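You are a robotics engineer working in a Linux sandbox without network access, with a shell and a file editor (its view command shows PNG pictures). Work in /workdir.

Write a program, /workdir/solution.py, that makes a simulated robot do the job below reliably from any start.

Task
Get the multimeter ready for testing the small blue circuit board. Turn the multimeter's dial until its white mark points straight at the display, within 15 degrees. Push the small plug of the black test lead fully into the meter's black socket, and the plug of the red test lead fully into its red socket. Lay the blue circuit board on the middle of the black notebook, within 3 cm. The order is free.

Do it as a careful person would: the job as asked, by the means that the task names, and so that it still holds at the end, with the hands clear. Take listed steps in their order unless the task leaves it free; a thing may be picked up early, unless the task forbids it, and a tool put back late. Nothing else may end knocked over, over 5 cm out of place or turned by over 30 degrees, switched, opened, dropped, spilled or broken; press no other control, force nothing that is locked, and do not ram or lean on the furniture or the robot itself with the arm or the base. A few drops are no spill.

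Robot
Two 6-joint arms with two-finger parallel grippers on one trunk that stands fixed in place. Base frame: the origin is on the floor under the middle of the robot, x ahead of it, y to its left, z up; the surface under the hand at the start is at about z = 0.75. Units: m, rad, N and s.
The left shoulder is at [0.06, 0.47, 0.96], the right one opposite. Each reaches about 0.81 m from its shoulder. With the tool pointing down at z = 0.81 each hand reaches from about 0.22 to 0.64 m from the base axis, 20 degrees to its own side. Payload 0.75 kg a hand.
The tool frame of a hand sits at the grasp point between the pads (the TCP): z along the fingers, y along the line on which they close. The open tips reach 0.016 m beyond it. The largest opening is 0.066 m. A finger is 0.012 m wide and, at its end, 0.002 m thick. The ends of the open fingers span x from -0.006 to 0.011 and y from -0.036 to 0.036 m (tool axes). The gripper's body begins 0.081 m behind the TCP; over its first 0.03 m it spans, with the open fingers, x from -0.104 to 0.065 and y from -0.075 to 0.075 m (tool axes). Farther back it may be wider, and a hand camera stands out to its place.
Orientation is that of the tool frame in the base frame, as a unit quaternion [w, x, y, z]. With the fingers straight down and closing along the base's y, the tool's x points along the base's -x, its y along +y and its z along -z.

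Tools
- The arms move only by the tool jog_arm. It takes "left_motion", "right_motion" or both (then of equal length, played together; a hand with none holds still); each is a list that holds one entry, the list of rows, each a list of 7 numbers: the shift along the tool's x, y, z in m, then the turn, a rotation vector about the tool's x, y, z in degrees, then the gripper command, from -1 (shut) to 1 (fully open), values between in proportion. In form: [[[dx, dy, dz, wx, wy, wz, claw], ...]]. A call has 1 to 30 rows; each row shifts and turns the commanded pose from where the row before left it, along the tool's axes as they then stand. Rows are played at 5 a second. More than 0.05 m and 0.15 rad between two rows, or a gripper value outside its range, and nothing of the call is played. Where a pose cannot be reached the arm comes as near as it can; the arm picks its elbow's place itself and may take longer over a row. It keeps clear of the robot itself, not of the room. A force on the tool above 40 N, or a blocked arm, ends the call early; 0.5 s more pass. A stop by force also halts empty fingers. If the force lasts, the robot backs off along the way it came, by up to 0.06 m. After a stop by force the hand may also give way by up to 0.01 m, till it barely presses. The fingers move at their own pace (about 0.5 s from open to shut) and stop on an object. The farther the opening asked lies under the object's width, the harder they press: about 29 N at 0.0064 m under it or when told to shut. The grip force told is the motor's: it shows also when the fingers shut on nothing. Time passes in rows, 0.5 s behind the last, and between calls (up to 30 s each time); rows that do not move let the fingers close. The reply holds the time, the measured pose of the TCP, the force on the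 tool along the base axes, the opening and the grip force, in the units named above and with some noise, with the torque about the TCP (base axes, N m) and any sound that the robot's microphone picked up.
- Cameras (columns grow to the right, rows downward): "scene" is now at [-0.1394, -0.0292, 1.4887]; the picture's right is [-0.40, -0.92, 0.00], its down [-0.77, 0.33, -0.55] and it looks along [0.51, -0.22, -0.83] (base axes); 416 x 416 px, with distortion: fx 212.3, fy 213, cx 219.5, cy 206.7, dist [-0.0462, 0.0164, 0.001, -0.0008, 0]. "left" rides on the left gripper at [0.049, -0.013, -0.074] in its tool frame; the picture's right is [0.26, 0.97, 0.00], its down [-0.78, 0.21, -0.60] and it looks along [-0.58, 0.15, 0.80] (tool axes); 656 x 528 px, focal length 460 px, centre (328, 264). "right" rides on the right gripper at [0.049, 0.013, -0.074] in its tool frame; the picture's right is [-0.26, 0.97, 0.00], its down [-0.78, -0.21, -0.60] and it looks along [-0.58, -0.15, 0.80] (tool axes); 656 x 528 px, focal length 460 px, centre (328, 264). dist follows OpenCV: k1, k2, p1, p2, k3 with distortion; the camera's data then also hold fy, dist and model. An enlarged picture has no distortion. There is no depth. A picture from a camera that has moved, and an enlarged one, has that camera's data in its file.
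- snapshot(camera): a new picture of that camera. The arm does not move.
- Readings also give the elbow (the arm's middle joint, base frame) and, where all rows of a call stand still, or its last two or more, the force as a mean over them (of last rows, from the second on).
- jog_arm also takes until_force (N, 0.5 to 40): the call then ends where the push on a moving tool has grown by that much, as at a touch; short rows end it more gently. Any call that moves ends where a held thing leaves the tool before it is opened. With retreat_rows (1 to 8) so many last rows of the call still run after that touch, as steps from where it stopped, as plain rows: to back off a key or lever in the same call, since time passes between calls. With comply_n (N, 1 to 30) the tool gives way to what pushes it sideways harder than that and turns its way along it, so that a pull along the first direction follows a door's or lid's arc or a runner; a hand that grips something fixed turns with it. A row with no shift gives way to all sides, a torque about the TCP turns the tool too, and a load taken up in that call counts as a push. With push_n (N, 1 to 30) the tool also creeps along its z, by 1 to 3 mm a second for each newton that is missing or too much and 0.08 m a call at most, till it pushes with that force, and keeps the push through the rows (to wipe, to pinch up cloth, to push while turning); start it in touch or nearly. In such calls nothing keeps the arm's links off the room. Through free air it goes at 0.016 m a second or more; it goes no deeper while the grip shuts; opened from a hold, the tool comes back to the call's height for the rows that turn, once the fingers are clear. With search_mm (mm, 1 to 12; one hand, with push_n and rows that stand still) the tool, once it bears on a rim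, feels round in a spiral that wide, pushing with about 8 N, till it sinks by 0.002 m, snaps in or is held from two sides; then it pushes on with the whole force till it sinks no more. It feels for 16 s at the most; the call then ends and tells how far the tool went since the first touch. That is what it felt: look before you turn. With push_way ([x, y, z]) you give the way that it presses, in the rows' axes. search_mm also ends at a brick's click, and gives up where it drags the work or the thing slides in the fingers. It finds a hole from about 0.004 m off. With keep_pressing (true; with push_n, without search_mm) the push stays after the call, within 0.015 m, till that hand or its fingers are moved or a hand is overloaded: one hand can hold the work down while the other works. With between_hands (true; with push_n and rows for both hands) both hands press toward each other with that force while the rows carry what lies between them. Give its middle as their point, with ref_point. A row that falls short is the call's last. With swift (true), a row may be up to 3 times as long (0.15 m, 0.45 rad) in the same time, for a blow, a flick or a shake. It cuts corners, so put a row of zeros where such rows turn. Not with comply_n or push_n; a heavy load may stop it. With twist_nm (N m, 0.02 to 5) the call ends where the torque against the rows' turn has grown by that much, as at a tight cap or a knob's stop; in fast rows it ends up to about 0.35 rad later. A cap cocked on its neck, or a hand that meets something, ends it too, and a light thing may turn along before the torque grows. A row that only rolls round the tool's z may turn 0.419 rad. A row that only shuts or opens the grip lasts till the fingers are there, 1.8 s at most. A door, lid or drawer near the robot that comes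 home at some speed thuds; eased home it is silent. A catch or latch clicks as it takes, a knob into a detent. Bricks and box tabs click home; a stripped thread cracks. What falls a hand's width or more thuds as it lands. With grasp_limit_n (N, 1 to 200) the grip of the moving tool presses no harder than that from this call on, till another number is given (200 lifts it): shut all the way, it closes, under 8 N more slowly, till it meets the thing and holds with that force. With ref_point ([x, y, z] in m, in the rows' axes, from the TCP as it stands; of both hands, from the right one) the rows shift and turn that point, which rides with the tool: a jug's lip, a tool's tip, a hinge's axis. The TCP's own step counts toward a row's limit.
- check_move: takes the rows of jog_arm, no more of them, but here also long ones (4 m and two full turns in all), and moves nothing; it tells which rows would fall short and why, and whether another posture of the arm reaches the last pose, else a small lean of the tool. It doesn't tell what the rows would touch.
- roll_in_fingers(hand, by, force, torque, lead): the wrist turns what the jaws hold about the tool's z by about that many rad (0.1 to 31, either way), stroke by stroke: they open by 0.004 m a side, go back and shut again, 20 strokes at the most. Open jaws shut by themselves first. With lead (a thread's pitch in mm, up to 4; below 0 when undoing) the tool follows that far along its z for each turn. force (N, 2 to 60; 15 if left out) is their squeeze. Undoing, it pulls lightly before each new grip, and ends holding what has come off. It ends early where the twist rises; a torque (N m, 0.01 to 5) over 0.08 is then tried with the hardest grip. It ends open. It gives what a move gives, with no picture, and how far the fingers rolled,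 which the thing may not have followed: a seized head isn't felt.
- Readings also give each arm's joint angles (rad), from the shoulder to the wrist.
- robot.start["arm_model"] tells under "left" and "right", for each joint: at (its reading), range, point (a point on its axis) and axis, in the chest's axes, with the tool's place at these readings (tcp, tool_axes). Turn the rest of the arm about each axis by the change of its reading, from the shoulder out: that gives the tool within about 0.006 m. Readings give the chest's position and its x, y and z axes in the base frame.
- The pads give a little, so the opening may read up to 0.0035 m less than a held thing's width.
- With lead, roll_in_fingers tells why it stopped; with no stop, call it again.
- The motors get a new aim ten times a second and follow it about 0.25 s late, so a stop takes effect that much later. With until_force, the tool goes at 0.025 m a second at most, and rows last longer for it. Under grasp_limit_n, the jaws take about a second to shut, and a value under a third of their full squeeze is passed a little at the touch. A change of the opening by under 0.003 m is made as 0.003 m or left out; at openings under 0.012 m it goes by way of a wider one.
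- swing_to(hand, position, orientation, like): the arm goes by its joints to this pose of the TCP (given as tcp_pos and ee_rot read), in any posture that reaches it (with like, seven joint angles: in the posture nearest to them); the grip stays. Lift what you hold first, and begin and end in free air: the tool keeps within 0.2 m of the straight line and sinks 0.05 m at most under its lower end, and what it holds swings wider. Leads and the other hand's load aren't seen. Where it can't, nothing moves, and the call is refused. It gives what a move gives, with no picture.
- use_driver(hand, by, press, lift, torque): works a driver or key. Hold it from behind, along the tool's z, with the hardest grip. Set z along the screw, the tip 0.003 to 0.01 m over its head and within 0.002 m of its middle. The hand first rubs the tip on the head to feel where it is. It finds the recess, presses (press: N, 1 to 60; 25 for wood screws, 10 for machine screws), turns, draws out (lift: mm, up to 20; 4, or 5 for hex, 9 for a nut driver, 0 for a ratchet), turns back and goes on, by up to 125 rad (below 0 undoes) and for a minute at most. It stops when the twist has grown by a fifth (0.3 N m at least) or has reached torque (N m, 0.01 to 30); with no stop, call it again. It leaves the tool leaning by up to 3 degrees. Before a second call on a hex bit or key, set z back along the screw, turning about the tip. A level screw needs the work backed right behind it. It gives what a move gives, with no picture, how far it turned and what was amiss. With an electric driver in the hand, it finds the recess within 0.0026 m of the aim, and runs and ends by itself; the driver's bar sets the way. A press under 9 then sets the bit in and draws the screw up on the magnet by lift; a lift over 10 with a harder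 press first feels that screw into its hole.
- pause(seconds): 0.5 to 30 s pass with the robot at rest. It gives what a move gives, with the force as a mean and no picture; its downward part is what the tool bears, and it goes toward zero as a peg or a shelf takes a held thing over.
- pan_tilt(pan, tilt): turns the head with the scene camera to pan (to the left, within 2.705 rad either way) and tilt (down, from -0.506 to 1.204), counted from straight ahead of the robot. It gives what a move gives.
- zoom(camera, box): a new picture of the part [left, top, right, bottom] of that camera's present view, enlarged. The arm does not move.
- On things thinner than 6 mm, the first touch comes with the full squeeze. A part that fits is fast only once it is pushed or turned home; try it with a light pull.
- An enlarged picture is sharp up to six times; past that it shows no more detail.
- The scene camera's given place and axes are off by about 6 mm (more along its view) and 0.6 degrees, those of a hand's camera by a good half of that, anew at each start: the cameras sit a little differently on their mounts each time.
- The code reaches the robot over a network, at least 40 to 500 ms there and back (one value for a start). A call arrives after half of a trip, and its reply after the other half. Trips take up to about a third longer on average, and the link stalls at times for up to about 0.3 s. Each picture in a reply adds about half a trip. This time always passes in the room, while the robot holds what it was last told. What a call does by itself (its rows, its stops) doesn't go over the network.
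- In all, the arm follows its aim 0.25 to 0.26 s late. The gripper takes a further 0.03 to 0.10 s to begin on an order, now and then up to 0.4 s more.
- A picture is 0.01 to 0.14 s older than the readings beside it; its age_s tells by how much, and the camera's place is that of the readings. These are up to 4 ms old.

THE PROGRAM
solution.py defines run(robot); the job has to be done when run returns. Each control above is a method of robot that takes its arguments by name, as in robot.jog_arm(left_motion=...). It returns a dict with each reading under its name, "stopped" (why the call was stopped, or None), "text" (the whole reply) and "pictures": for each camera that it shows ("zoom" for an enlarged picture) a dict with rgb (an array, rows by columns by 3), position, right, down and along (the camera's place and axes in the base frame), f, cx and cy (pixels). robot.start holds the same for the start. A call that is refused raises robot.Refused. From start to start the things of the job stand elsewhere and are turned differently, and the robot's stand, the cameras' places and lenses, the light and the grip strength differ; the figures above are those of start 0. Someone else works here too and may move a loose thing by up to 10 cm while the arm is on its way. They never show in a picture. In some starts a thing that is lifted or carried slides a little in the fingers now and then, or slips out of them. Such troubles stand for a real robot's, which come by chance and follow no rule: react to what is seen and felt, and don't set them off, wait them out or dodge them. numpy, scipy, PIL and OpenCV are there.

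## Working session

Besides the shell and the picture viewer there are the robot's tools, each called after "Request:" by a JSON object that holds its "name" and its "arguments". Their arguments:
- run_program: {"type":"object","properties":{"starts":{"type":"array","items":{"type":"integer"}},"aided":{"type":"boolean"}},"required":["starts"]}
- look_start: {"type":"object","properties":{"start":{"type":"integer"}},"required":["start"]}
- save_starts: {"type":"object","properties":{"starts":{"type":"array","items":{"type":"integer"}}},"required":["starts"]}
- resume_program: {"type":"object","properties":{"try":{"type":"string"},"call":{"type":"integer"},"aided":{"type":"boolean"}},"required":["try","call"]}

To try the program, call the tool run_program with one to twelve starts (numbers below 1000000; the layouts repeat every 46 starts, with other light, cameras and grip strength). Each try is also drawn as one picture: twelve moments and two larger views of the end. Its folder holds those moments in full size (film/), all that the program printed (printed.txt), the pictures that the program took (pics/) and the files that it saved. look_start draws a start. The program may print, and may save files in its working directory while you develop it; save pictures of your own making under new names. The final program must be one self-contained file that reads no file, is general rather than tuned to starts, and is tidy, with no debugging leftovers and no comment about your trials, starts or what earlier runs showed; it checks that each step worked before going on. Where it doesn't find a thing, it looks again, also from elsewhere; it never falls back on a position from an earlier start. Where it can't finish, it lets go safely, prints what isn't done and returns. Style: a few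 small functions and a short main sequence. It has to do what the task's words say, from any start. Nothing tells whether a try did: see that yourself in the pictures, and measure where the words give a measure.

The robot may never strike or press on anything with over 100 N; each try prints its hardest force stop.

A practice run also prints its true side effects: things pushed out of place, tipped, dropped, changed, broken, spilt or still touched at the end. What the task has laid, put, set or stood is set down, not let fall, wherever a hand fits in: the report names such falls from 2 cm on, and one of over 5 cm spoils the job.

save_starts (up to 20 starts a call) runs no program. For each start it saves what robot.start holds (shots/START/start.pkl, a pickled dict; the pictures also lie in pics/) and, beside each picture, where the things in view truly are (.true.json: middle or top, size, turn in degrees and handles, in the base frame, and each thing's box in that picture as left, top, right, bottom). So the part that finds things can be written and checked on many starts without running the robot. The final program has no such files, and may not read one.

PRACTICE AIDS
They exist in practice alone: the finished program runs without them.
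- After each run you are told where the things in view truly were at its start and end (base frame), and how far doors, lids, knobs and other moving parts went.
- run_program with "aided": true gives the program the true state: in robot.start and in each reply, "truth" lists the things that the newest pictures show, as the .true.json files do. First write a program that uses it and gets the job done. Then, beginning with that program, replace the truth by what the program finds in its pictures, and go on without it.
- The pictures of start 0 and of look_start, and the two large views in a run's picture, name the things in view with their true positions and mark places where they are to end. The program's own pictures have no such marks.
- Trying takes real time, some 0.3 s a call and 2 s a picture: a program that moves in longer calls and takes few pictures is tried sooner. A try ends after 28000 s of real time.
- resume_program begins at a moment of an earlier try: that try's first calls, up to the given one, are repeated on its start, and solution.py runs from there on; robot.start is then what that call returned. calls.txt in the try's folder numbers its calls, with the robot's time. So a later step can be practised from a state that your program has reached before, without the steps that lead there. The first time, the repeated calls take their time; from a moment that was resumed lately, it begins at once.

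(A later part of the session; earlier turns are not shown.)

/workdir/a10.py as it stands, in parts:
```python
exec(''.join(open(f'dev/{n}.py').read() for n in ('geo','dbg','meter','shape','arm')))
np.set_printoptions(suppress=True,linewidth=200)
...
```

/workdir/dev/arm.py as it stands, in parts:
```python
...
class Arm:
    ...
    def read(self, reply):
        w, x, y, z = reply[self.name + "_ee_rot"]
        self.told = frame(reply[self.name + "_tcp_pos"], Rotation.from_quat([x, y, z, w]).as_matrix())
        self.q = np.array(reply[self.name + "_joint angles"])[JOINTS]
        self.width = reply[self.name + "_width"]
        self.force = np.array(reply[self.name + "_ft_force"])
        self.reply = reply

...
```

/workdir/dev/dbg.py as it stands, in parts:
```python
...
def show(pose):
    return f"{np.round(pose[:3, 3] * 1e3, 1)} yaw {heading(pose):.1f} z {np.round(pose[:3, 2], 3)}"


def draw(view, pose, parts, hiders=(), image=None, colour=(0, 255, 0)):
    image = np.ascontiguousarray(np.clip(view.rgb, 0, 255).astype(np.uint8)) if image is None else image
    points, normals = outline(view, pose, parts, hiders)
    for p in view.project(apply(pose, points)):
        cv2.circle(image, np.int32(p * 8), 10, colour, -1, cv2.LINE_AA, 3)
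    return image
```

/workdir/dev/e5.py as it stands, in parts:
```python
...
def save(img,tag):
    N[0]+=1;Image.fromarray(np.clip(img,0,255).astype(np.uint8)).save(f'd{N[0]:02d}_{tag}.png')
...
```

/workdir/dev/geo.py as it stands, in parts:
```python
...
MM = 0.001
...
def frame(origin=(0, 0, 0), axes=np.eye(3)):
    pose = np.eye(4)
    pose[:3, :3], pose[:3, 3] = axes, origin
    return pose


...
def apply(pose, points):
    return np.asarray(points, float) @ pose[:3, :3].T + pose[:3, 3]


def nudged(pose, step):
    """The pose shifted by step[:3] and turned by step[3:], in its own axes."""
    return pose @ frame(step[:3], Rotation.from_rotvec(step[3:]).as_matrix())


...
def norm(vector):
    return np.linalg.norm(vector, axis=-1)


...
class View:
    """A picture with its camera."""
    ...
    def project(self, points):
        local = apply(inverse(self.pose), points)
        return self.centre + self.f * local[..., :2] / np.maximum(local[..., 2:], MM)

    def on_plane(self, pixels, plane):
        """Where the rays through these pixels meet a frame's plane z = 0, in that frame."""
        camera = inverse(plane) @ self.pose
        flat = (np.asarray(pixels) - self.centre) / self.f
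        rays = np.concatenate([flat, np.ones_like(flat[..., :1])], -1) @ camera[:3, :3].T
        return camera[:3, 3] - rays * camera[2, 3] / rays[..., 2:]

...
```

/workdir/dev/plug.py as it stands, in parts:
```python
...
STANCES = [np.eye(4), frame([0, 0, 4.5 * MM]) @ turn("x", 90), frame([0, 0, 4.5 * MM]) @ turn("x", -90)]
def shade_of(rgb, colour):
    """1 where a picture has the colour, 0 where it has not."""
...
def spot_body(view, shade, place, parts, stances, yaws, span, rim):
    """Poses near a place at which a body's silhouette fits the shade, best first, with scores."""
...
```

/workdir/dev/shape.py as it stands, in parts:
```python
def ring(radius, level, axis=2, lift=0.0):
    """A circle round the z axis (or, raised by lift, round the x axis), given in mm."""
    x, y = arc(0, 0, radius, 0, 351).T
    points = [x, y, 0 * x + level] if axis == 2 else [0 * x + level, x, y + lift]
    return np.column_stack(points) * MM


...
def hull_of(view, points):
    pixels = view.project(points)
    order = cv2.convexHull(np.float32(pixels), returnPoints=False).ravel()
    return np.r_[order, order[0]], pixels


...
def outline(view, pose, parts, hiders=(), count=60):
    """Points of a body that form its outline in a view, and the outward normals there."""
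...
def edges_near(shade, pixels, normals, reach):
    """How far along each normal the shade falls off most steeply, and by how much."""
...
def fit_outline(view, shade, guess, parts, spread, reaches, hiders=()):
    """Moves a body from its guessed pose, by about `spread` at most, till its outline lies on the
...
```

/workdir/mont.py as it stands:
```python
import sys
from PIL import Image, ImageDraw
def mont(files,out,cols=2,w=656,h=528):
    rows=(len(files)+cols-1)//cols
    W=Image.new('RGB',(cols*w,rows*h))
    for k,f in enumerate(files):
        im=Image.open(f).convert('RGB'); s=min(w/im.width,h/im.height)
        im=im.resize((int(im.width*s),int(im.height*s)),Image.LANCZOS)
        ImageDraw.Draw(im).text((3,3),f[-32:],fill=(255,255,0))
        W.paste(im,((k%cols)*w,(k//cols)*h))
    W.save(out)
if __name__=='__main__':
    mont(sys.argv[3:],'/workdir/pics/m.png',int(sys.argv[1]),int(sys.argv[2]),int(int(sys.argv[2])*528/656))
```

```bash
cd /workdir/runs/007_start1; head -48 printed.txt | cut -c1-170; ls d*.png | tr '\n' ' '; f=($(ls d*.png)); python3 /workdir/mont.py 4 480 ${f[@]:0:9} ${f[@]:11:1} ${f[@]:15:1} ${f[-1]}
```

```text
60 -10 0.0 0.24 14
0 -10 0.0 0.23 14
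-60 -10 0.0 0.22 14
-40 15 0.0 0.2 0
0 15 0.0 0.19 0
40 15 0.0 0.28 13
mount left [ 1.2 -0.2 -6.5] [0.84 0.84 0.84 0.84 0.84]
offsets [ -0.   -1.6  -5.1  95.4 -18.6 -87.9  -8.3 -15.9   0.2 -39.9] [2.  0.6 2.5 1.6]
[409.9  48.5 776.2] yaw 1.7 z [0. 0. 1.]
far 0.76 0.65 [368.  -50.5 751.8] yaw 81.9 z [0.005 0.079 0.997]
near 0.81 0.59 [368.4 -48.6 754.3] yaw 83.6 z [-0.002  0.136  0.991]
settle [  1.9  -1.   12.6  -9.8   0.8 -29.1] [[-3, -22, -4, -3, -7, -4], [3, 8, 6, 4, 3, 3]]
settle [-0.3  0.3  0.8 -1.4 -2.6 -0.1] [[-3, -22, -4, -2, -8, -4], [4, 10, 5, 4, 3, 5]]
settle [-1.6  0.7 -2.2 -3.  -4.3 -0.8] [[-3, -22, -4, -2, -8, -4], [4, 7, 5, 4, 3, 5]]
settle [-2.4  0.7 -3.  -1.3 -6.1  0.7] [[-3, -27, -4, -2, -8, -4], [4, 7, 5, 4, 3, 5]]
settle [-2.   2.4 -2.7 -8.2 -6.6  4.4] [[-3, -31, -6, -2, -8, -4], [4, 7, 5, 3, -1, 5]]
settle [-0.3  0.1 -1.5 -0.9 -3.1  4.4] [[-4, -36, 0, -2, -11, -4], [4, 7, 5, 3, -1, 5]]
settle [ 1.4 -1.1 -0.5  6.7  3.2  3.1] [[-5, -38, 0, -2, -6, -11], [4, 7, 9, 6, -1, 5]]
settle [-0.7 -0.2  0.6 -4.6  0.6 -5.2] [[-3, -38, 0, -2, -6, -1], [4, 7, 9, 1, -6, 5]]
at 0.79 0.58 [367.9 -48.7 753.9] yaw 83.1 z [-0.008  0.141  0.99 ]
settle [ 0.9 -0.4  1.4  5.   2.5  7.8] [[-3, -38, 0, -3, -3, -1], [3, 7, 9, 1, -6, 5]]
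settle [-0.3 -0.9  1.2  9.1 -1.1  0. ] [[-3, -38, -7, -3, -3, -7], [3, 12, 9, 1, 1, 5]]
settle [ 0.9 -0.5 -0.9  2.8  0.1 -3.8] [[-5, -38, -1, -3, -3, -8], [3, 8, 9, 5, 1, 5]]
settle [-0.3 -0.6 -0.6 -2.8 -2.  -2.9] [[-4, -43, -1, -3, -3, -8], [3, 8, 17, 5, 1, 5]]
settle [-0.6  1.1  0.9 -3.9 -3.5 -1. ] [[-4, -39, -1, -3, -8, -8], [3, 8, 14, 5, 1, 5]]
settle [-0.   0.5 -0.6  0.1  4.5  0.2] [[-4, -39, -7, -3, 0, -8], [3, 10, 14, 5, 1, 5]]
settle [ 0.3 -0.3 -0.8  4.8 -1.8 -0.7] [[-4, -39, -6, 3, 0, -8], [3, 8, 14, 5, 5, 5]]
settle [-1.   1.1  0.  -2.1 -2.3  0.4] [[-4, -37, -6, 3, 0, -8], [3, 8, 8, 5, 5, 5]]
H [ 5.4  0.5 23.4] yaw -0.0 z [-0.211 -0.031 -0.977]
shut None [368.2 -46.  777.7] yaw 83.0 z [-0.049 -0.34  -0.939] [-12.1  17.9   2.8] 0.0077 27.9 []
shut 0.59 in hand [ 6.3 -0.3 21.5] yaw -0.3 z [-0.156 -0.021 -0.987] width 0.0077
lifted None [366.8 -47.4 823. ] yaw 82.9 z [-0.053 -0.345 -0.937] [-0.4 -0.3 -8.2] 0.0077 28.3 []
lifted 0.55 in hand [ 6.  -0.4 21.8] yaw 0.1 z [-0.164 -0.027 -0.986] width 0.0077
28 [408.6  49.  776.3] yaw 1.7 z [0.004 0.005 1.   ]
settle [ 6.6  1.3 19.2  4.4  2.7 -7.6] [[-4, -37, -4, 2, 0, -8], [3, 9, 8, 5, 8, -1]]
settle [ 0.9  1.5  2.  -3.4  1.   6.6] [[-5, -37, -4, 2, -5, -8], [3, 12, 8, 0, 8, -1]]
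settle [ 1.6 -0.2  1.6 -1.6  8.2 -1.5] [[-4, -37, -4, -6, -5, -2], [3, 14, 8, 0, 8, -1]]
settle [ 1.3 -0.5  0.8  3.7  5.2 -4.7] [[-4, -37, -4, -6, -5, -2], [2, 15, 8, 0, 8, -1]]
settle [ 0.8  0.   0.8  1.8  1.  -7.6] [[-4, -37, -4, -6, -5, -2], [2, 16, 8, 0, 8, -1]]
settle [ 0.1  0.4  0.6 -2.2 -3.3 -0.3] [[-5, -37, -4, -6, -5, -2], [2, 15, 14, 0, 8, -1]]
settle [-0.3 -0.4  0.7 -0.4 -1.9  5.1] [[-4, -37, -4, -6, -9, -2], [2, 15, 16, 0, 8, -1]]
settle [-0.5 -0.2  0.6  5.2  0.7  1.1] [[-4, -37, -4, -6, -2, -2], [2, 15, 7, 0, 8, -1]]
23 [408.9  48.9 777. ] yaw 1.6 z [0.005 0.003 1.   ]
above 0.79 in hand [11.3 -1.4 15.8] yaw -2.3 z [-0.369 -0.021 -0.929] width 0.0076
settle [  -1.9    1.2    5.2    8.6 -212.4   40.8] [[-4, -37, -5, -6, -2, -2], [2, 16, 7, 4, 6, -1]]
settle [ 2.7 -4.4  3.7 19.8  0.3 20.2] [[-4, -30, -5, -6, -13, -5], [2, 16, 10, 5, 6, -1]]
settle [ 3.2 -4.7  3.1 14.  17.7  5.1] [[1, -30, -5, -6, -13, -3], [2, 20, 13, -4, 6, -1]]
settle [ 2.7 -4.   3.4 11.1 16.5 -3.1] [[1, -30, -5, -14, -13, -3], [7, 24, 16, -4, 18, -1]]
d01_far.png d02_near.png d03_at.png d04_shut.png d05_lifted.png d06_side.png d07_over.png d08_above.png d09_push.png d10_push.png d11_push.png d12_push.png d13_push.png d14_push.png d15_push.png d16_push.png d17_end.png 
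```

View /workdir/pics/m.png

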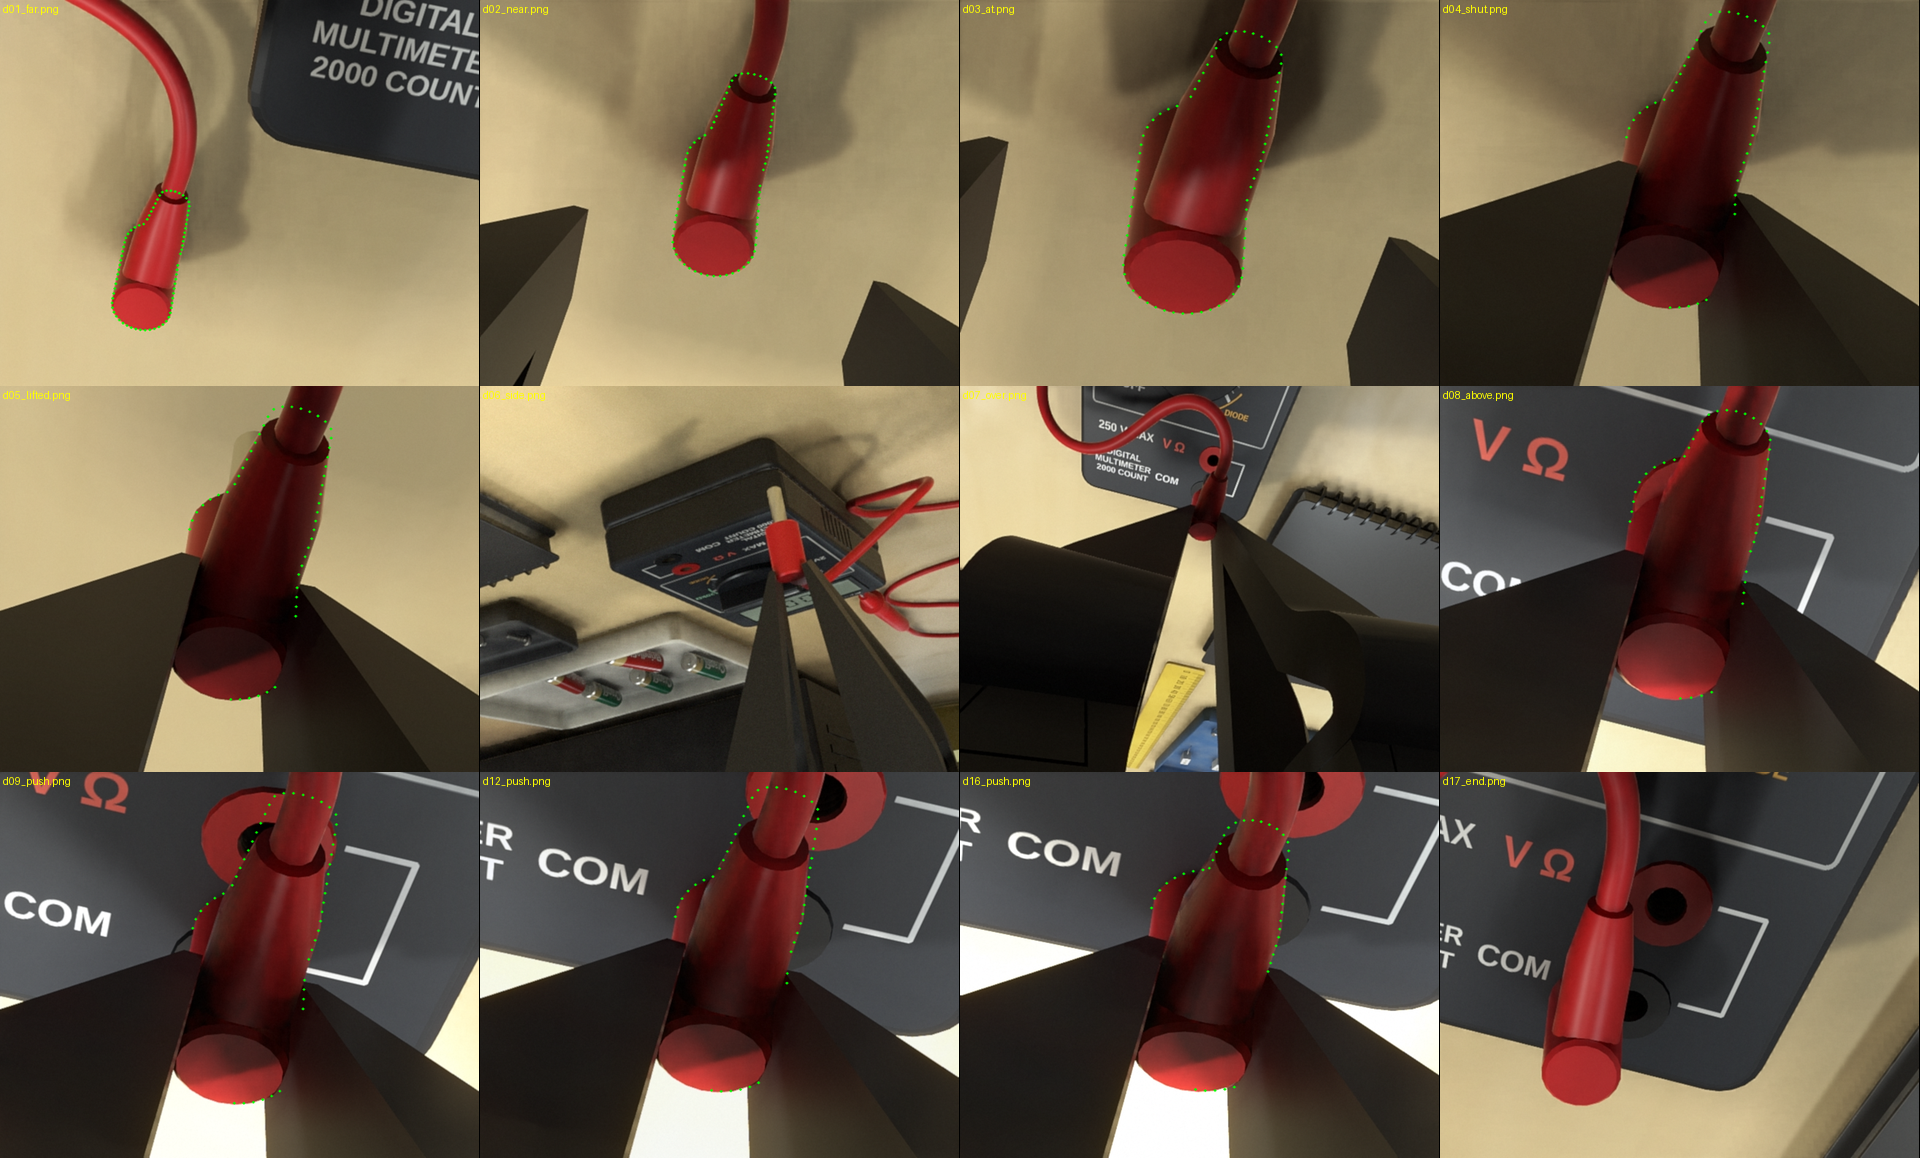

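```bash
cd /workdir; cat > dev/off.py <<'E'
import pickle,glob,json,sys,time
from PIL import Image
np.set_printoptions(suppress=True,linewidth=200,precision=4)
def load(path):
    j=json.load(open(path+'.json'));j['rgb']=np.array(Image.open(path+'.png').convert('RGB'));j['position']=np.array(j['position']);return View(j)
def unpack(d):
    v=View.__new__(View);v.rgb=d['rgb'].astype(np.float32);v.pose=d['pose'];v.f=d['f'];v.centre=d['centre'];v.size=np.array(v.rgb.shape[1::-1]);return v
def sheet(ims,cols,w=480,out='/workdir/pics/m.png'):
    h=int(w*ims[0].shape[0]/ims[0].shape[1]);W=Image.new('RGB',(cols*w,h*((len(ims)+cols-1)//cols)))
    for k,im in enumerate(ims): W.paste(Image.fromarray(np.clip(im,0,255).astype(np.uint8)).resize((w,h),Image.LANCZOS),((k%cols)*w,(k//cols)*h))
    W.save(out)
E
cat > a11.py <<'E'
exec(''.join(open(f'dev/{n}.py').read() for n in ('geo','dbg','meter','shape','arm','plug','off')))
V=[load('runs/002_start1/pics/005_zoom'),load('runs/002_start1/pics/008_zoom'),load('runs/003_start1/pics/007_zoom'),load('runs/002_start1/pics/013_zoom')]
V+=[unpack(d) for d in pickle.load(open('runs/007_start1/views.pkl','rb'))[:3]]
def model(g):
    hb,c,h,r1,xa,r2,L,r0=g
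    return [np.vstack([ring(4.5,0),ring(4.5,hb-c),ring(4.5-c,hb)]),np.vstack([ring(r0,2,0,h),ring(r1,xa,0,h),ring(r2,L,0,h)])]
g=np.array([15,0.5,10.5,3.6,10,2.4,16.5,3.6]);S=[shade_of(v.rgb,'red') for v in V];P=[]
for v,s in zip(V,S):
    ys,xs=np.nonzero(cv2.erode(s,np.ones((int(v.f/70),)*2))>0.9);place=v.on_plane([xs.mean(),ys.mean()],frame([0,0,0.757]))+[0,0,0.75] if len(xs) else np.array([.39,-.03,.75])
    f=spot_body(v,s,place,model(g),STANCES[:1],range(60,121,6),0.03,0.002);P.append(f[0][1])
for it in range(6):
    M=[]
    for k,(v,s) in enumerate(zip(V,S)):
        P[k],fit=fit_outline(v,s,P[k],model(g),[.01,.01,.01,.1,.1,.1],np.array([2,1,.5] if it<2 else [.5])*MM)
        pts,nr=outline(v,P[k],model(g),count=120);px=v.project(apply(P[k],pts));sh,st=edges_near(s,px,nr,10);ok=st>0.2
        M.append(((px+nr*sh[:,None])[ok],nr[ok]))
    def res(x):
        out=[(x[:8]-g)*0.3]
        for k,v in enumerate(V):
            T=nudged(P[k],x[8+6*k:14+6*k]*[MM,MM,MM,.01,.01,.01]);d=[]
            for part in model(x[:8]):
                o,c=hull_of(v,apply(T,part));e=np.diff(c[o],axis=0);n=e[:,::-1]*[1,-1]/(norm(e)[:,None]+1e-9)
                d.append((M[k][0]@n.T-np.sum(c[o[:-1]]*n,1)).max(1))
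            out+=[np.min(d,0),x[8+6*k:14+6*k]*0.1]
        return np.concatenate(out)
    x=least_squares(res,np.r_[g,np.zeros(6*len(V))],loss='cauchy',f_scale=0.7,max_nfev=20).x;g=x[:8]
    P=[nudged(P[k],x[8+6*k:14+6*k]*[MM,MM,MM,.01,.01,.01]) for k in range(len(V))];print(g)
for p in P: print(show(p))
sheet([draw(v,p,model(g)) for v,p in zip(V,P)][:3]+[draw(V[-1],P[-1],model(g))],4)
E
python3 a11.py
```

```text
[14.9425  0.4053 10.5012  3.5315 12.0148  2.3396 18.0172  3.857 ]
[14.9451  0.4136 10.486   3.5306 12.0768  2.3317 18.0781  3.8632]
[14.9426  0.4065 10.4879  3.53   12.0823  2.3308 18.0872  3.8663]
[14.9431  0.403  10.4913  3.5303 12.0824  2.3314 18.0883  3.867 ]
[14.9409  0.4029 10.4923  3.5295 12.078   2.3305 18.0824  3.8655]
[14.9418  0.4048 10.4893  3.5292 12.0829  2.3311 18.0841  3.8662]
[390.4 -50.9 750.6] yaw 88.6 z [-0.049  0.088  0.995]
[386.  -44.9 751.3] yaw 89.2 z [-0.05   0.089  0.995]
[360.2 -27.  747.5] yaw 92.2 z [-0.008  0.006  1.   ]
[394.7 -22.1 736.4] yaw 88.1 z [-0.084 -0.05   0.995]
[368.1 -50.5 751.7] yaw 84.3 z [0.001 0.034 0.999]
[368.3 -50.4 751.9] yaw 84.4 z [0.007 0.034 0.999]
[367.8 -50.2 752. ] yaw 84.2 z [0.007 0.041 0.999]
```

View /workdir/pics/m.png

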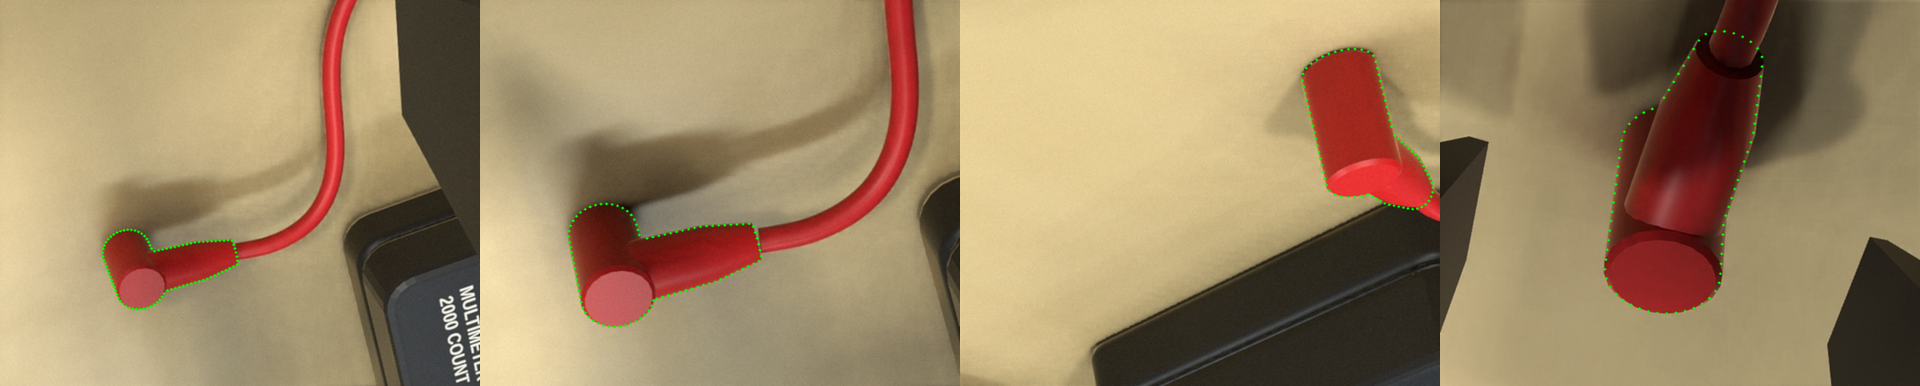

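```bash
cd /workdir; ls; ls dev runs; cat mk.sh; cat dev/geo.py dev/dbg.py
```

```text
__pycache__
a1.py
a10.py
a11.py
a2.py
a3.py
a4.py
a5.py
a6.py
a7.py
a8.py
a9.py
dev
mk.sh
mont.py
pics
runs
shots
solution.py
start0
summ.py
dev:
arm.py
arm0.py
base.py
dbg.py
e2.py
e3.py
e4.py
e5.py
faces.pkl
geo.py
kin.py
meter.py
off.py
plug.py
shape.py

runs:
002_start1
003_start1
004_start0
004_start2
004_start3
005_start2
005_start3
005_start7
006_start3
006_start7
007_start1
#!/bin/bash
cd /workdir/dev; cat geo.py dbg.py meter.py shape.py arm.py plug.py "$@" > ../solution.py; python3 -m py_compile ../solution.py
import cv2
import numpy as np
from scipy.ndimage import gaussian_filter1d
from scipy.optimize import least_squares
from scipy.spatial.transform import Rotation

MM = 0.001
DESK = 0.75
UP = np.array([0.0, 0.0, 1.0])


def frame(origin=(0, 0, 0), axes=np.eye(3)):
    pose = np.eye(4)
    pose[:3, :3], pose[:3, 3] = axes, origin
    return pose


def turn(axis, degrees):
    return frame(axes=Rotation.from_euler(axis, degrees, degrees=True).as_matrix())


def level(origin, yaw=0.0):
    return frame(origin) @ turn("z", yaw)


def heading(pose):
    return np.degrees(np.arctan2(pose[1, 0], pose[0, 0]))


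def inverse(pose):
    return np.linalg.inv(pose)


def apply(pose, points):
    return np.asarray(points, float) @ pose[:3, :3].T + pose[:3, 3]


def nudged(pose, step):
    """The pose shifted by step[:3] and turned by step[3:], in its own axes."""
    return pose @ frame(step[:3], Rotation.from_rotvec(step[3:]).as_matrix())


def step_to(pose, goal):
    change = inverse(pose) @ goal
    return np.r_[change[:3, 3], Rotation.from_matrix(change[:3, :3]).as_rotvec()]


def wrap(degrees):
    return (degrees + 180) % 360 - 180


def norm(vector):
    return np.linalg.norm(vector, axis=-1)


def downward(yaw, tilt=0.0):
    """Tool axes with the fingers down, the camera facing along yaw, the tips tilted forward."""
    return turn("z", yaw) @ turn("y", 180 - tilt)


class View:
    """A picture with its camera."""

    def __init__(self, picture, shift=0.0):
        axes = np.column_stack([picture["right"], picture["down"], picture["along"]])
        self.pose = frame(picture["position"] + shift, Rotation.from_matrix(axes).as_matrix())
        self.rgb = np.asarray(picture["rgb"], np.float32)
        self.f, self.centre = picture["f"], np.array([picture["cx"], picture["cy"]])
        self.size = np.array(self.rgb.shape[1::-1])

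    def project(self, points):
        local = apply(inverse(self.pose), points)
        return self.centre + self.f * local[..., :2] / np.maximum(local[..., 2:], MM)

    def on_plane(self, pixels, plane):
        """Where the rays through these pixels meet a frame's plane z = 0, in that frame."""
        camera = inverse(plane) @ self.pose
        flat = (np.asarray(pixels) - self.centre) / self.f
        rays = np.concatenate([flat, np.ones_like(flat[..., :1])], -1) @ camera[:3, :3].T
        return camera[:3, 3] - rays * camera[2, 3] / rays[..., 2:]

    def plan(self, plane, half, pitch):
        """The plane z = 0 of a frame as seen from straight above, and where it is in view."""
        xs, ys = (np.arange(-round(h / pitch), round(h / pitch) + 1) * pitch for h in half)
        grid = np.dstack([*np.meshgrid(xs, -ys), np.zeros((len(ys), len(xs)))])
        pixels = self.project(apply(plane, grid)).astype(np.float32)
        blur = 0.4 * self.f * pitch / norm(plane[:3, 3] - self.pose[:3, 3])
        source = cv2.GaussianBlur(self.rgb, (0, 0), max(blur, 0.3))
        image = cv2.remap(source, pixels, None, cv2.INTER_LINEAR, borderMode=cv2.BORDER_REPLICATE)
        return image, ((pixels >= 0) & (pixels <= self.size - 1)).all(-1)


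def plan_point(image, pixels, pitch):
    """Plan pixels (column, row) as points of the plan's frame."""
    flat = (np.asarray(pixels, float) - (np.array(image.shape[1::-1]) - 1) / 2) * [pitch, -pitch]
    return np.concatenate([flat, np.zeros_like(flat[..., :1])], -1)


def trace(*words):
    print(*words)


def show(pose):
    return f"{np.round(pose[:3, 3] * 1e3, 1)} yaw {heading(pose):.1f} z {np.round(pose[:3, 2], 3)}"


def draw(view, pose, parts, hiders=(), image=None, colour=(0, 255, 0)):
    image = np.ascontiguousarray(np.clip(view.rgb, 0, 255).astype(np.uint8)) if image is None else image
    points, normals = outline(view, pose, parts, hiders)
    for p in view.project(apply(pose, points)):
        cv2.circle(image, np.int32(p * 8), 10, colour, -1, cv2.LINE_AA, 3)
    return image
```

```bash
cd /workdir; cat dev/meter.py dev/shape.py
```

```text
FACE_Z = DESK + 26 * MM
FACE_HALF = (34 * MM, 68 * MM)
FACE_PITCH = 0.25 * MM
SOCKETS = {"red": np.array([14.2, -34.6, 0.7]) * MM, "black": np.array([14.2, -48.7, 0.7]) * MM}


def sketch(shapes, half, pitch, ground):
    """Draws (colour, outline in mm, line width or 0 for filled) shapes as a plan."""
    fine = 4
    middle = np.array([round(h / pitch) for h in half])
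    image = np.full((*(fine * (2 * middle[::-1] + 1)), 3), ground, np.uint8)
    for colour, outline, width in shapes:
        pixels = (np.array(outline) * [MM, -MM] / pitch + middle + 0.5) * fine - 0.5
        pixels = [np.int32(np.round(pixels * 16))]
        if width:
            cv2.polylines(image, pixels, False, colour, max(1, round(width * MM / pitch * fine)), shift=4)
        else:
            cv2.fillPoly(image, pixels, colour, shift=4)
    return cv2.resize(image, 2 * middle + 1, interpolation=cv2.INTER_AREA).astype(np.float32)


def box(left, low, right, high):
    return [(left, low), (right, low), (right, high), (left, high), (left, low)]


def arc(x, y, radius, first=0, last=360):
    angles = np.radians(np.linspace(first, last, 40))
    return np.column_stack([x + radius * np.cos(angles), y + radius * np.sin(angles)])


def meter_sketch(half, pitch):
    white = (200, 200, 200)
    shapes = [((60, 62, 66), box(-34, -59, 34, 67), 0),
              ((135, 150, 135), box(-25, 36.9, 25, 57.4), 0),
              (white, box(-30, -25.8, 30, 30.8), 0.75),
              (white, [(20, -33.5), (26, -33.5), (26, -47.3), (20, -47.3)], 0.75),
              (white, arc(0, 0, 20, 121, 193), 0.7),
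              ((120, 170, 140), arc(0, 0, 20, -13, 59), 0.7),
              ((40, 40, 42), arc(0, 0, 16.5), 0),
              ((170, 60, 60), arc(14.2, -34.6, 5.2), 0),
              ((10, 10, 10), arc(14.2, -34.6, 2.2), 0),
              ((10, 10, 10), arc(14.2, -48.7, 2.2), 0)]
    shapes += [(white, [arc(0, 0, r, a)[0] for r in (17, 19.8)], 1.1) for a in range(0, 226, 45)]
    return sketch(shapes, half, pitch, (190, 170, 125))


def detail(image, pitch, size):
    """Log brightness without what is wider than size."""
    grey = np.log(image.mean(-1) + 25)
    return grey - cv2.GaussianBlur(grey, (0, 0), size / pitch)


def best_match(image, template, yaws, pitch):
    """Score, place and yaw at which a square template fits a plan best."""
    side = template.shape[0]
    image = cv2.copyMakeBorder(image, *[side // 2] * 4, cv2.BORDER_CONSTANT, value=0)
    found = []
    for yaw in yaws:
        matrix = cv2.getRotationMatrix2D(((side - 1) / 2,) * 2, float(yaw), 1)
        turned = cv2.warpAffine(template, matrix, (side, side))
        scores = cv2.matchTemplate(image, turned / np.sum(turned ** 2), cv2.TM_CCORR)
        _, score, _, pixel = cv2.minMaxLoc(scores)
        found.append((score, level(plan_point(scores, pixel, pitch), yaw)))
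    return max(found, key=lambda entry: entry[0])


def subpixel_peak(scores):
    _, top, _, (x, y) = cv2.minMaxLoc(scores)
    if not (0 < x < scores.shape[1] - 1 and 0 < y < scores.shape[0] - 1):
        return 0.0, np.zeros(2)
    cuts = np.array([scores[y, x - 1:x + 2], scores[y - 1:y + 2, x]])
    bend = np.minimum(cuts[:, 0] - 2 * cuts[:, 1] + cuts[:, 2], -1e-6)
    return top, [x, y] + (cuts[:, 0] - cuts[:, 2]) / (2 * bend) - (len(scores) - 1) / 2


class Face:
    """The meter's face as a pattern of patches by which its pose is found in a picture."""

    PATCH = 16

    def __init__(self, image, usable=True):
        self.pattern = detail(image, FACE_PITCH, 2 * MM)
        spots = plan_point(image, np.dstack(np.indices(image.shape[:2])[::-1]), FACE_PITCH) / MM
        mask = (norm(spots) > 20) & (abs(spots[..., 0]) < 30.5) & (abs(spots[..., 1] - 4) < 58) & usable
        mask &= (abs(spots[..., 0]) > 21) | (abs(spots[..., 1] - 47) > 8)
        corners = cv2.goodFeaturesToTrack(self.pattern, 120, 0.02, 12, mask=np.uint8(mask), blockSize=13)
        self.corners = np.int32(corners[:, 0])

    def matches(self, view, pose, reach):
        """Points of the face and the pixels at which the view shows them."""
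        pad = round(reach / FACE_PITCH) + self.PATCH
        image, seen = view.plan(pose, np.add(FACE_HALF, pad * FACE_PITCH), FACE_PITCH)
        now = detail(image, FACE_PITCH, 2 * MM)
        pairs = []
        for corner in self.corners:
            x, y = corner
            patch = cv2.getRectSubPix(self.pattern, (2 * self.PATCH + 1,) * 2, (float(x), float(y)))
            window = now[y:y + 2 * pad + 1, x:x + 2 * pad + 1]
            score, shift = subpixel_peak(cv2.matchTemplate(window, patch, cv2.TM_CCOEFF_NORMED))
            if score > 0.62 and seen[int(y + pad + shift[1]), int(x + pad + shift[0])]:
                pairs.append([corner, corner + shift])
        points = plan_point(self.pattern, np.reshape(pairs, (-1, 2, 2)), FACE_PITCH)
        return points[:, 0], view.project(apply(pose, points[:, 1]))

    def track(self, view, pose, reaches=(6 * MM, 3 * MM, 1.5 * MM, 1 * MM)):
        """The face's pose in the view, from a guess, and the number of patches that agree."""
        guess, agree = pose, 0
        for reach in reaches:
            points, pixels = self.matches(view, pose, reach)
            if len(points) < 5:
                return guess, 0
            scale = norm(pose[:3, 3] - view.pose[:3, 3]) / view.f

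            def misses(step):
                moved = nudged(pose, step)
                prior = step_to(guess, moved) / [0.1, 0.1, 0.1, 0.3, 0.3, 0.3]
                return np.r_[(view.project(apply(moved, points)) - pixels).ravel() * scale / (reach / 6), prior]

            fit = least_squares(misses, np.zeros(6), loss="cauchy", x_scale=[1, 1, 1, 20, 20, 20])
            pose = nudged(pose, fit.x)
            agree = np.sum(norm(view.project(apply(pose, points)) - pixels) * scale < 0.35 * MM)
        return pose, agree


def spot_meter(view, guess, reach=0.05, yaws=range(-12, 13, 3)):
    pitch = MM
    image, seen = view.plan(guess, (reach + 0.07,) * 2, pitch)
    template = detail(meter_sketch((0.075, 0.075), pitch), pitch, 4 * MM)
    score, pose = best_match(detail(image, pitch, 4 * MM) * seen, template, yaws, pitch)
    return score, guess @ pose


def ring(radius, level, axis=2, lift=0.0):
    """A circle round the z axis (or, raised by lift, round the x axis), given in mm."""
    x, y = arc(0, 0, radius, 0, 351).T
    points = [x, y, 0 * x + level] if axis == 2 else [0 * x + level, x, y + lift]
    return np.column_stack(points) * MM


def finger_parts(width):
    """The two fingers as convex point sets in the tool's frame."""
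    half = width / MM / 2 + 1
    slices = [(-2.3, 7.9, 2.0, 16), (-11.0, 17.9, 18.0, -29)]
    finger = np.array([[x, half + y, z] for front, back, thick, z in slices
                       for x in (front, back) for y in (0, thick)]) * MM
    return [finger * [1, -1, 1], finger]


def hull_of(view, points):
    pixels = view.project(points)
    order = cv2.convexHull(np.float32(pixels), returnPoints=False).ravel()
    return np.r_[order, order[0]], pixels


def covered(view, parts, pixels, margin=0.0):
    """Which pixels lie within the outline of one of the convex parts."""
    inside = np.zeros(pixels.shape[:-1], bool)
    for part in parts:
        order, corners = hull_of(view, part)
        edges = np.diff(corners[order], axis=0)
        normals = edges[:, ::-1] * [1, -1] / (norm(edges)[:, None] + 1e-9)
        inside |= (pixels @ normals.T - np.sum(corners[order[:-1]] * normals, 1)).max(-1) < margin
    return inside


def outline(view, pose, parts, hiders=(), count=60):
    """Points of a body that form its outline in a view, and the outward normals there."""
    placed = [apply(pose, part) for part in parts]
    points, normals = [], []
    for k, part in enumerate(parts):
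        order, corners = hull_of(view, placed[k])
        edges = np.diff(corners[order], axis=0)
        lengths = np.r_[0, np.cumsum(norm(edges))]
        stations = (np.arange(count) + 0.5) / count * lengths[-1]
        edge = edges[np.searchsorted(lengths, stations) - 1]
        on = np.column_stack([np.interp(stations, lengths, column) for column in part[order].T])
        pixels = view.project(apply(pose, on))
        free = ~covered(view, placed[:k] + placed[k + 1:], pixels, 1) & ~covered(view, hiders, pixels, 3)
        free &= ((pixels > 2) & (pixels < view.size - 3)).all(1)
        points.append(on[free])
        normals.append((edge[:, ::-1] * [1, -1] / norm(edge)[:, None])[free])
    return np.vstack(points), np.vstack(normals)


def edges_near(shade, pixels, normals, reach):
    """How far along each normal the shade falls off most steeply, and by how much."""
    along = np.linspace(-reach, reach, 41)
    spots = np.float32(pixels[:, None] + normals[:, None] * along[:, None])
    profile = cv2.remap(shade, spots, None, cv2.INTER_LINEAR, borderMode=cv2.BORDER_REPLICATE)
    fall = -gaussian_filter1d(profile, 1.5, order=1, mode="nearest") * 3.8
    peak = np.argmax(fall * np.exp(-0.5 * (along / reach) ** 2), 1).clip(1, 39)
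    low, top, high = (fall[range(len(peak)), peak + k] for k in (-1, 0, 1))
    fine = np.clip((low - high) / (2 * np.minimum(low - 2 * top + high, -1e-6)), -1, 1)
    return along[peak] + fine * reach / 20, np.clip(top, 0, None)


def fit_outline(view, shade, guess, parts, spread, reaches, hiders=()):
    """Moves a body from its guessed pose, by about `spread` at most, till its outline lies on the
    edges of `shade` (1 on the body, 0 off it). Gives the pose and the share of outline that fits."""
    pose = guess
    scale = view.f / norm(apply(guess, parts[0][0]) - view.pose[:3, 3])
    for reach in np.multiply(reaches, scale):
        points, normals = outline(view, pose, parts, hiders)
        if len(points) < 10:
            return guess, 0.0
        pixels = view.project(apply(pose, points))
        smooth = cv2.GaussianBlur(shade, (0, 0), max(0.6, reach / 20))
        shifts, strength = edges_near(smooth, pixels, normals, max(reach, 5))
        weight = np.clip(strength / 0.25 - 0.3, 0, 1)

        def off(step):
            return np.sum((view.project(apply(nudged(pose, step), points)) - pixels) * normals, 1) - shifts

        def misses(step):
            soft = np.arcsinh(off(step) / (reach / 8)) * weight
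            return np.r_[soft, step_to(guess, nudged(pose, step)) / spread]

        step = least_squares(misses, np.zeros(6), x_scale=np.array(spread), max_nfev=15).x
        fits = np.mean((abs(off(step)) < max(0.25 * MM * scale, 1.2)) * weight)
        pose = nudged(pose, step)
    return pose, fits
```

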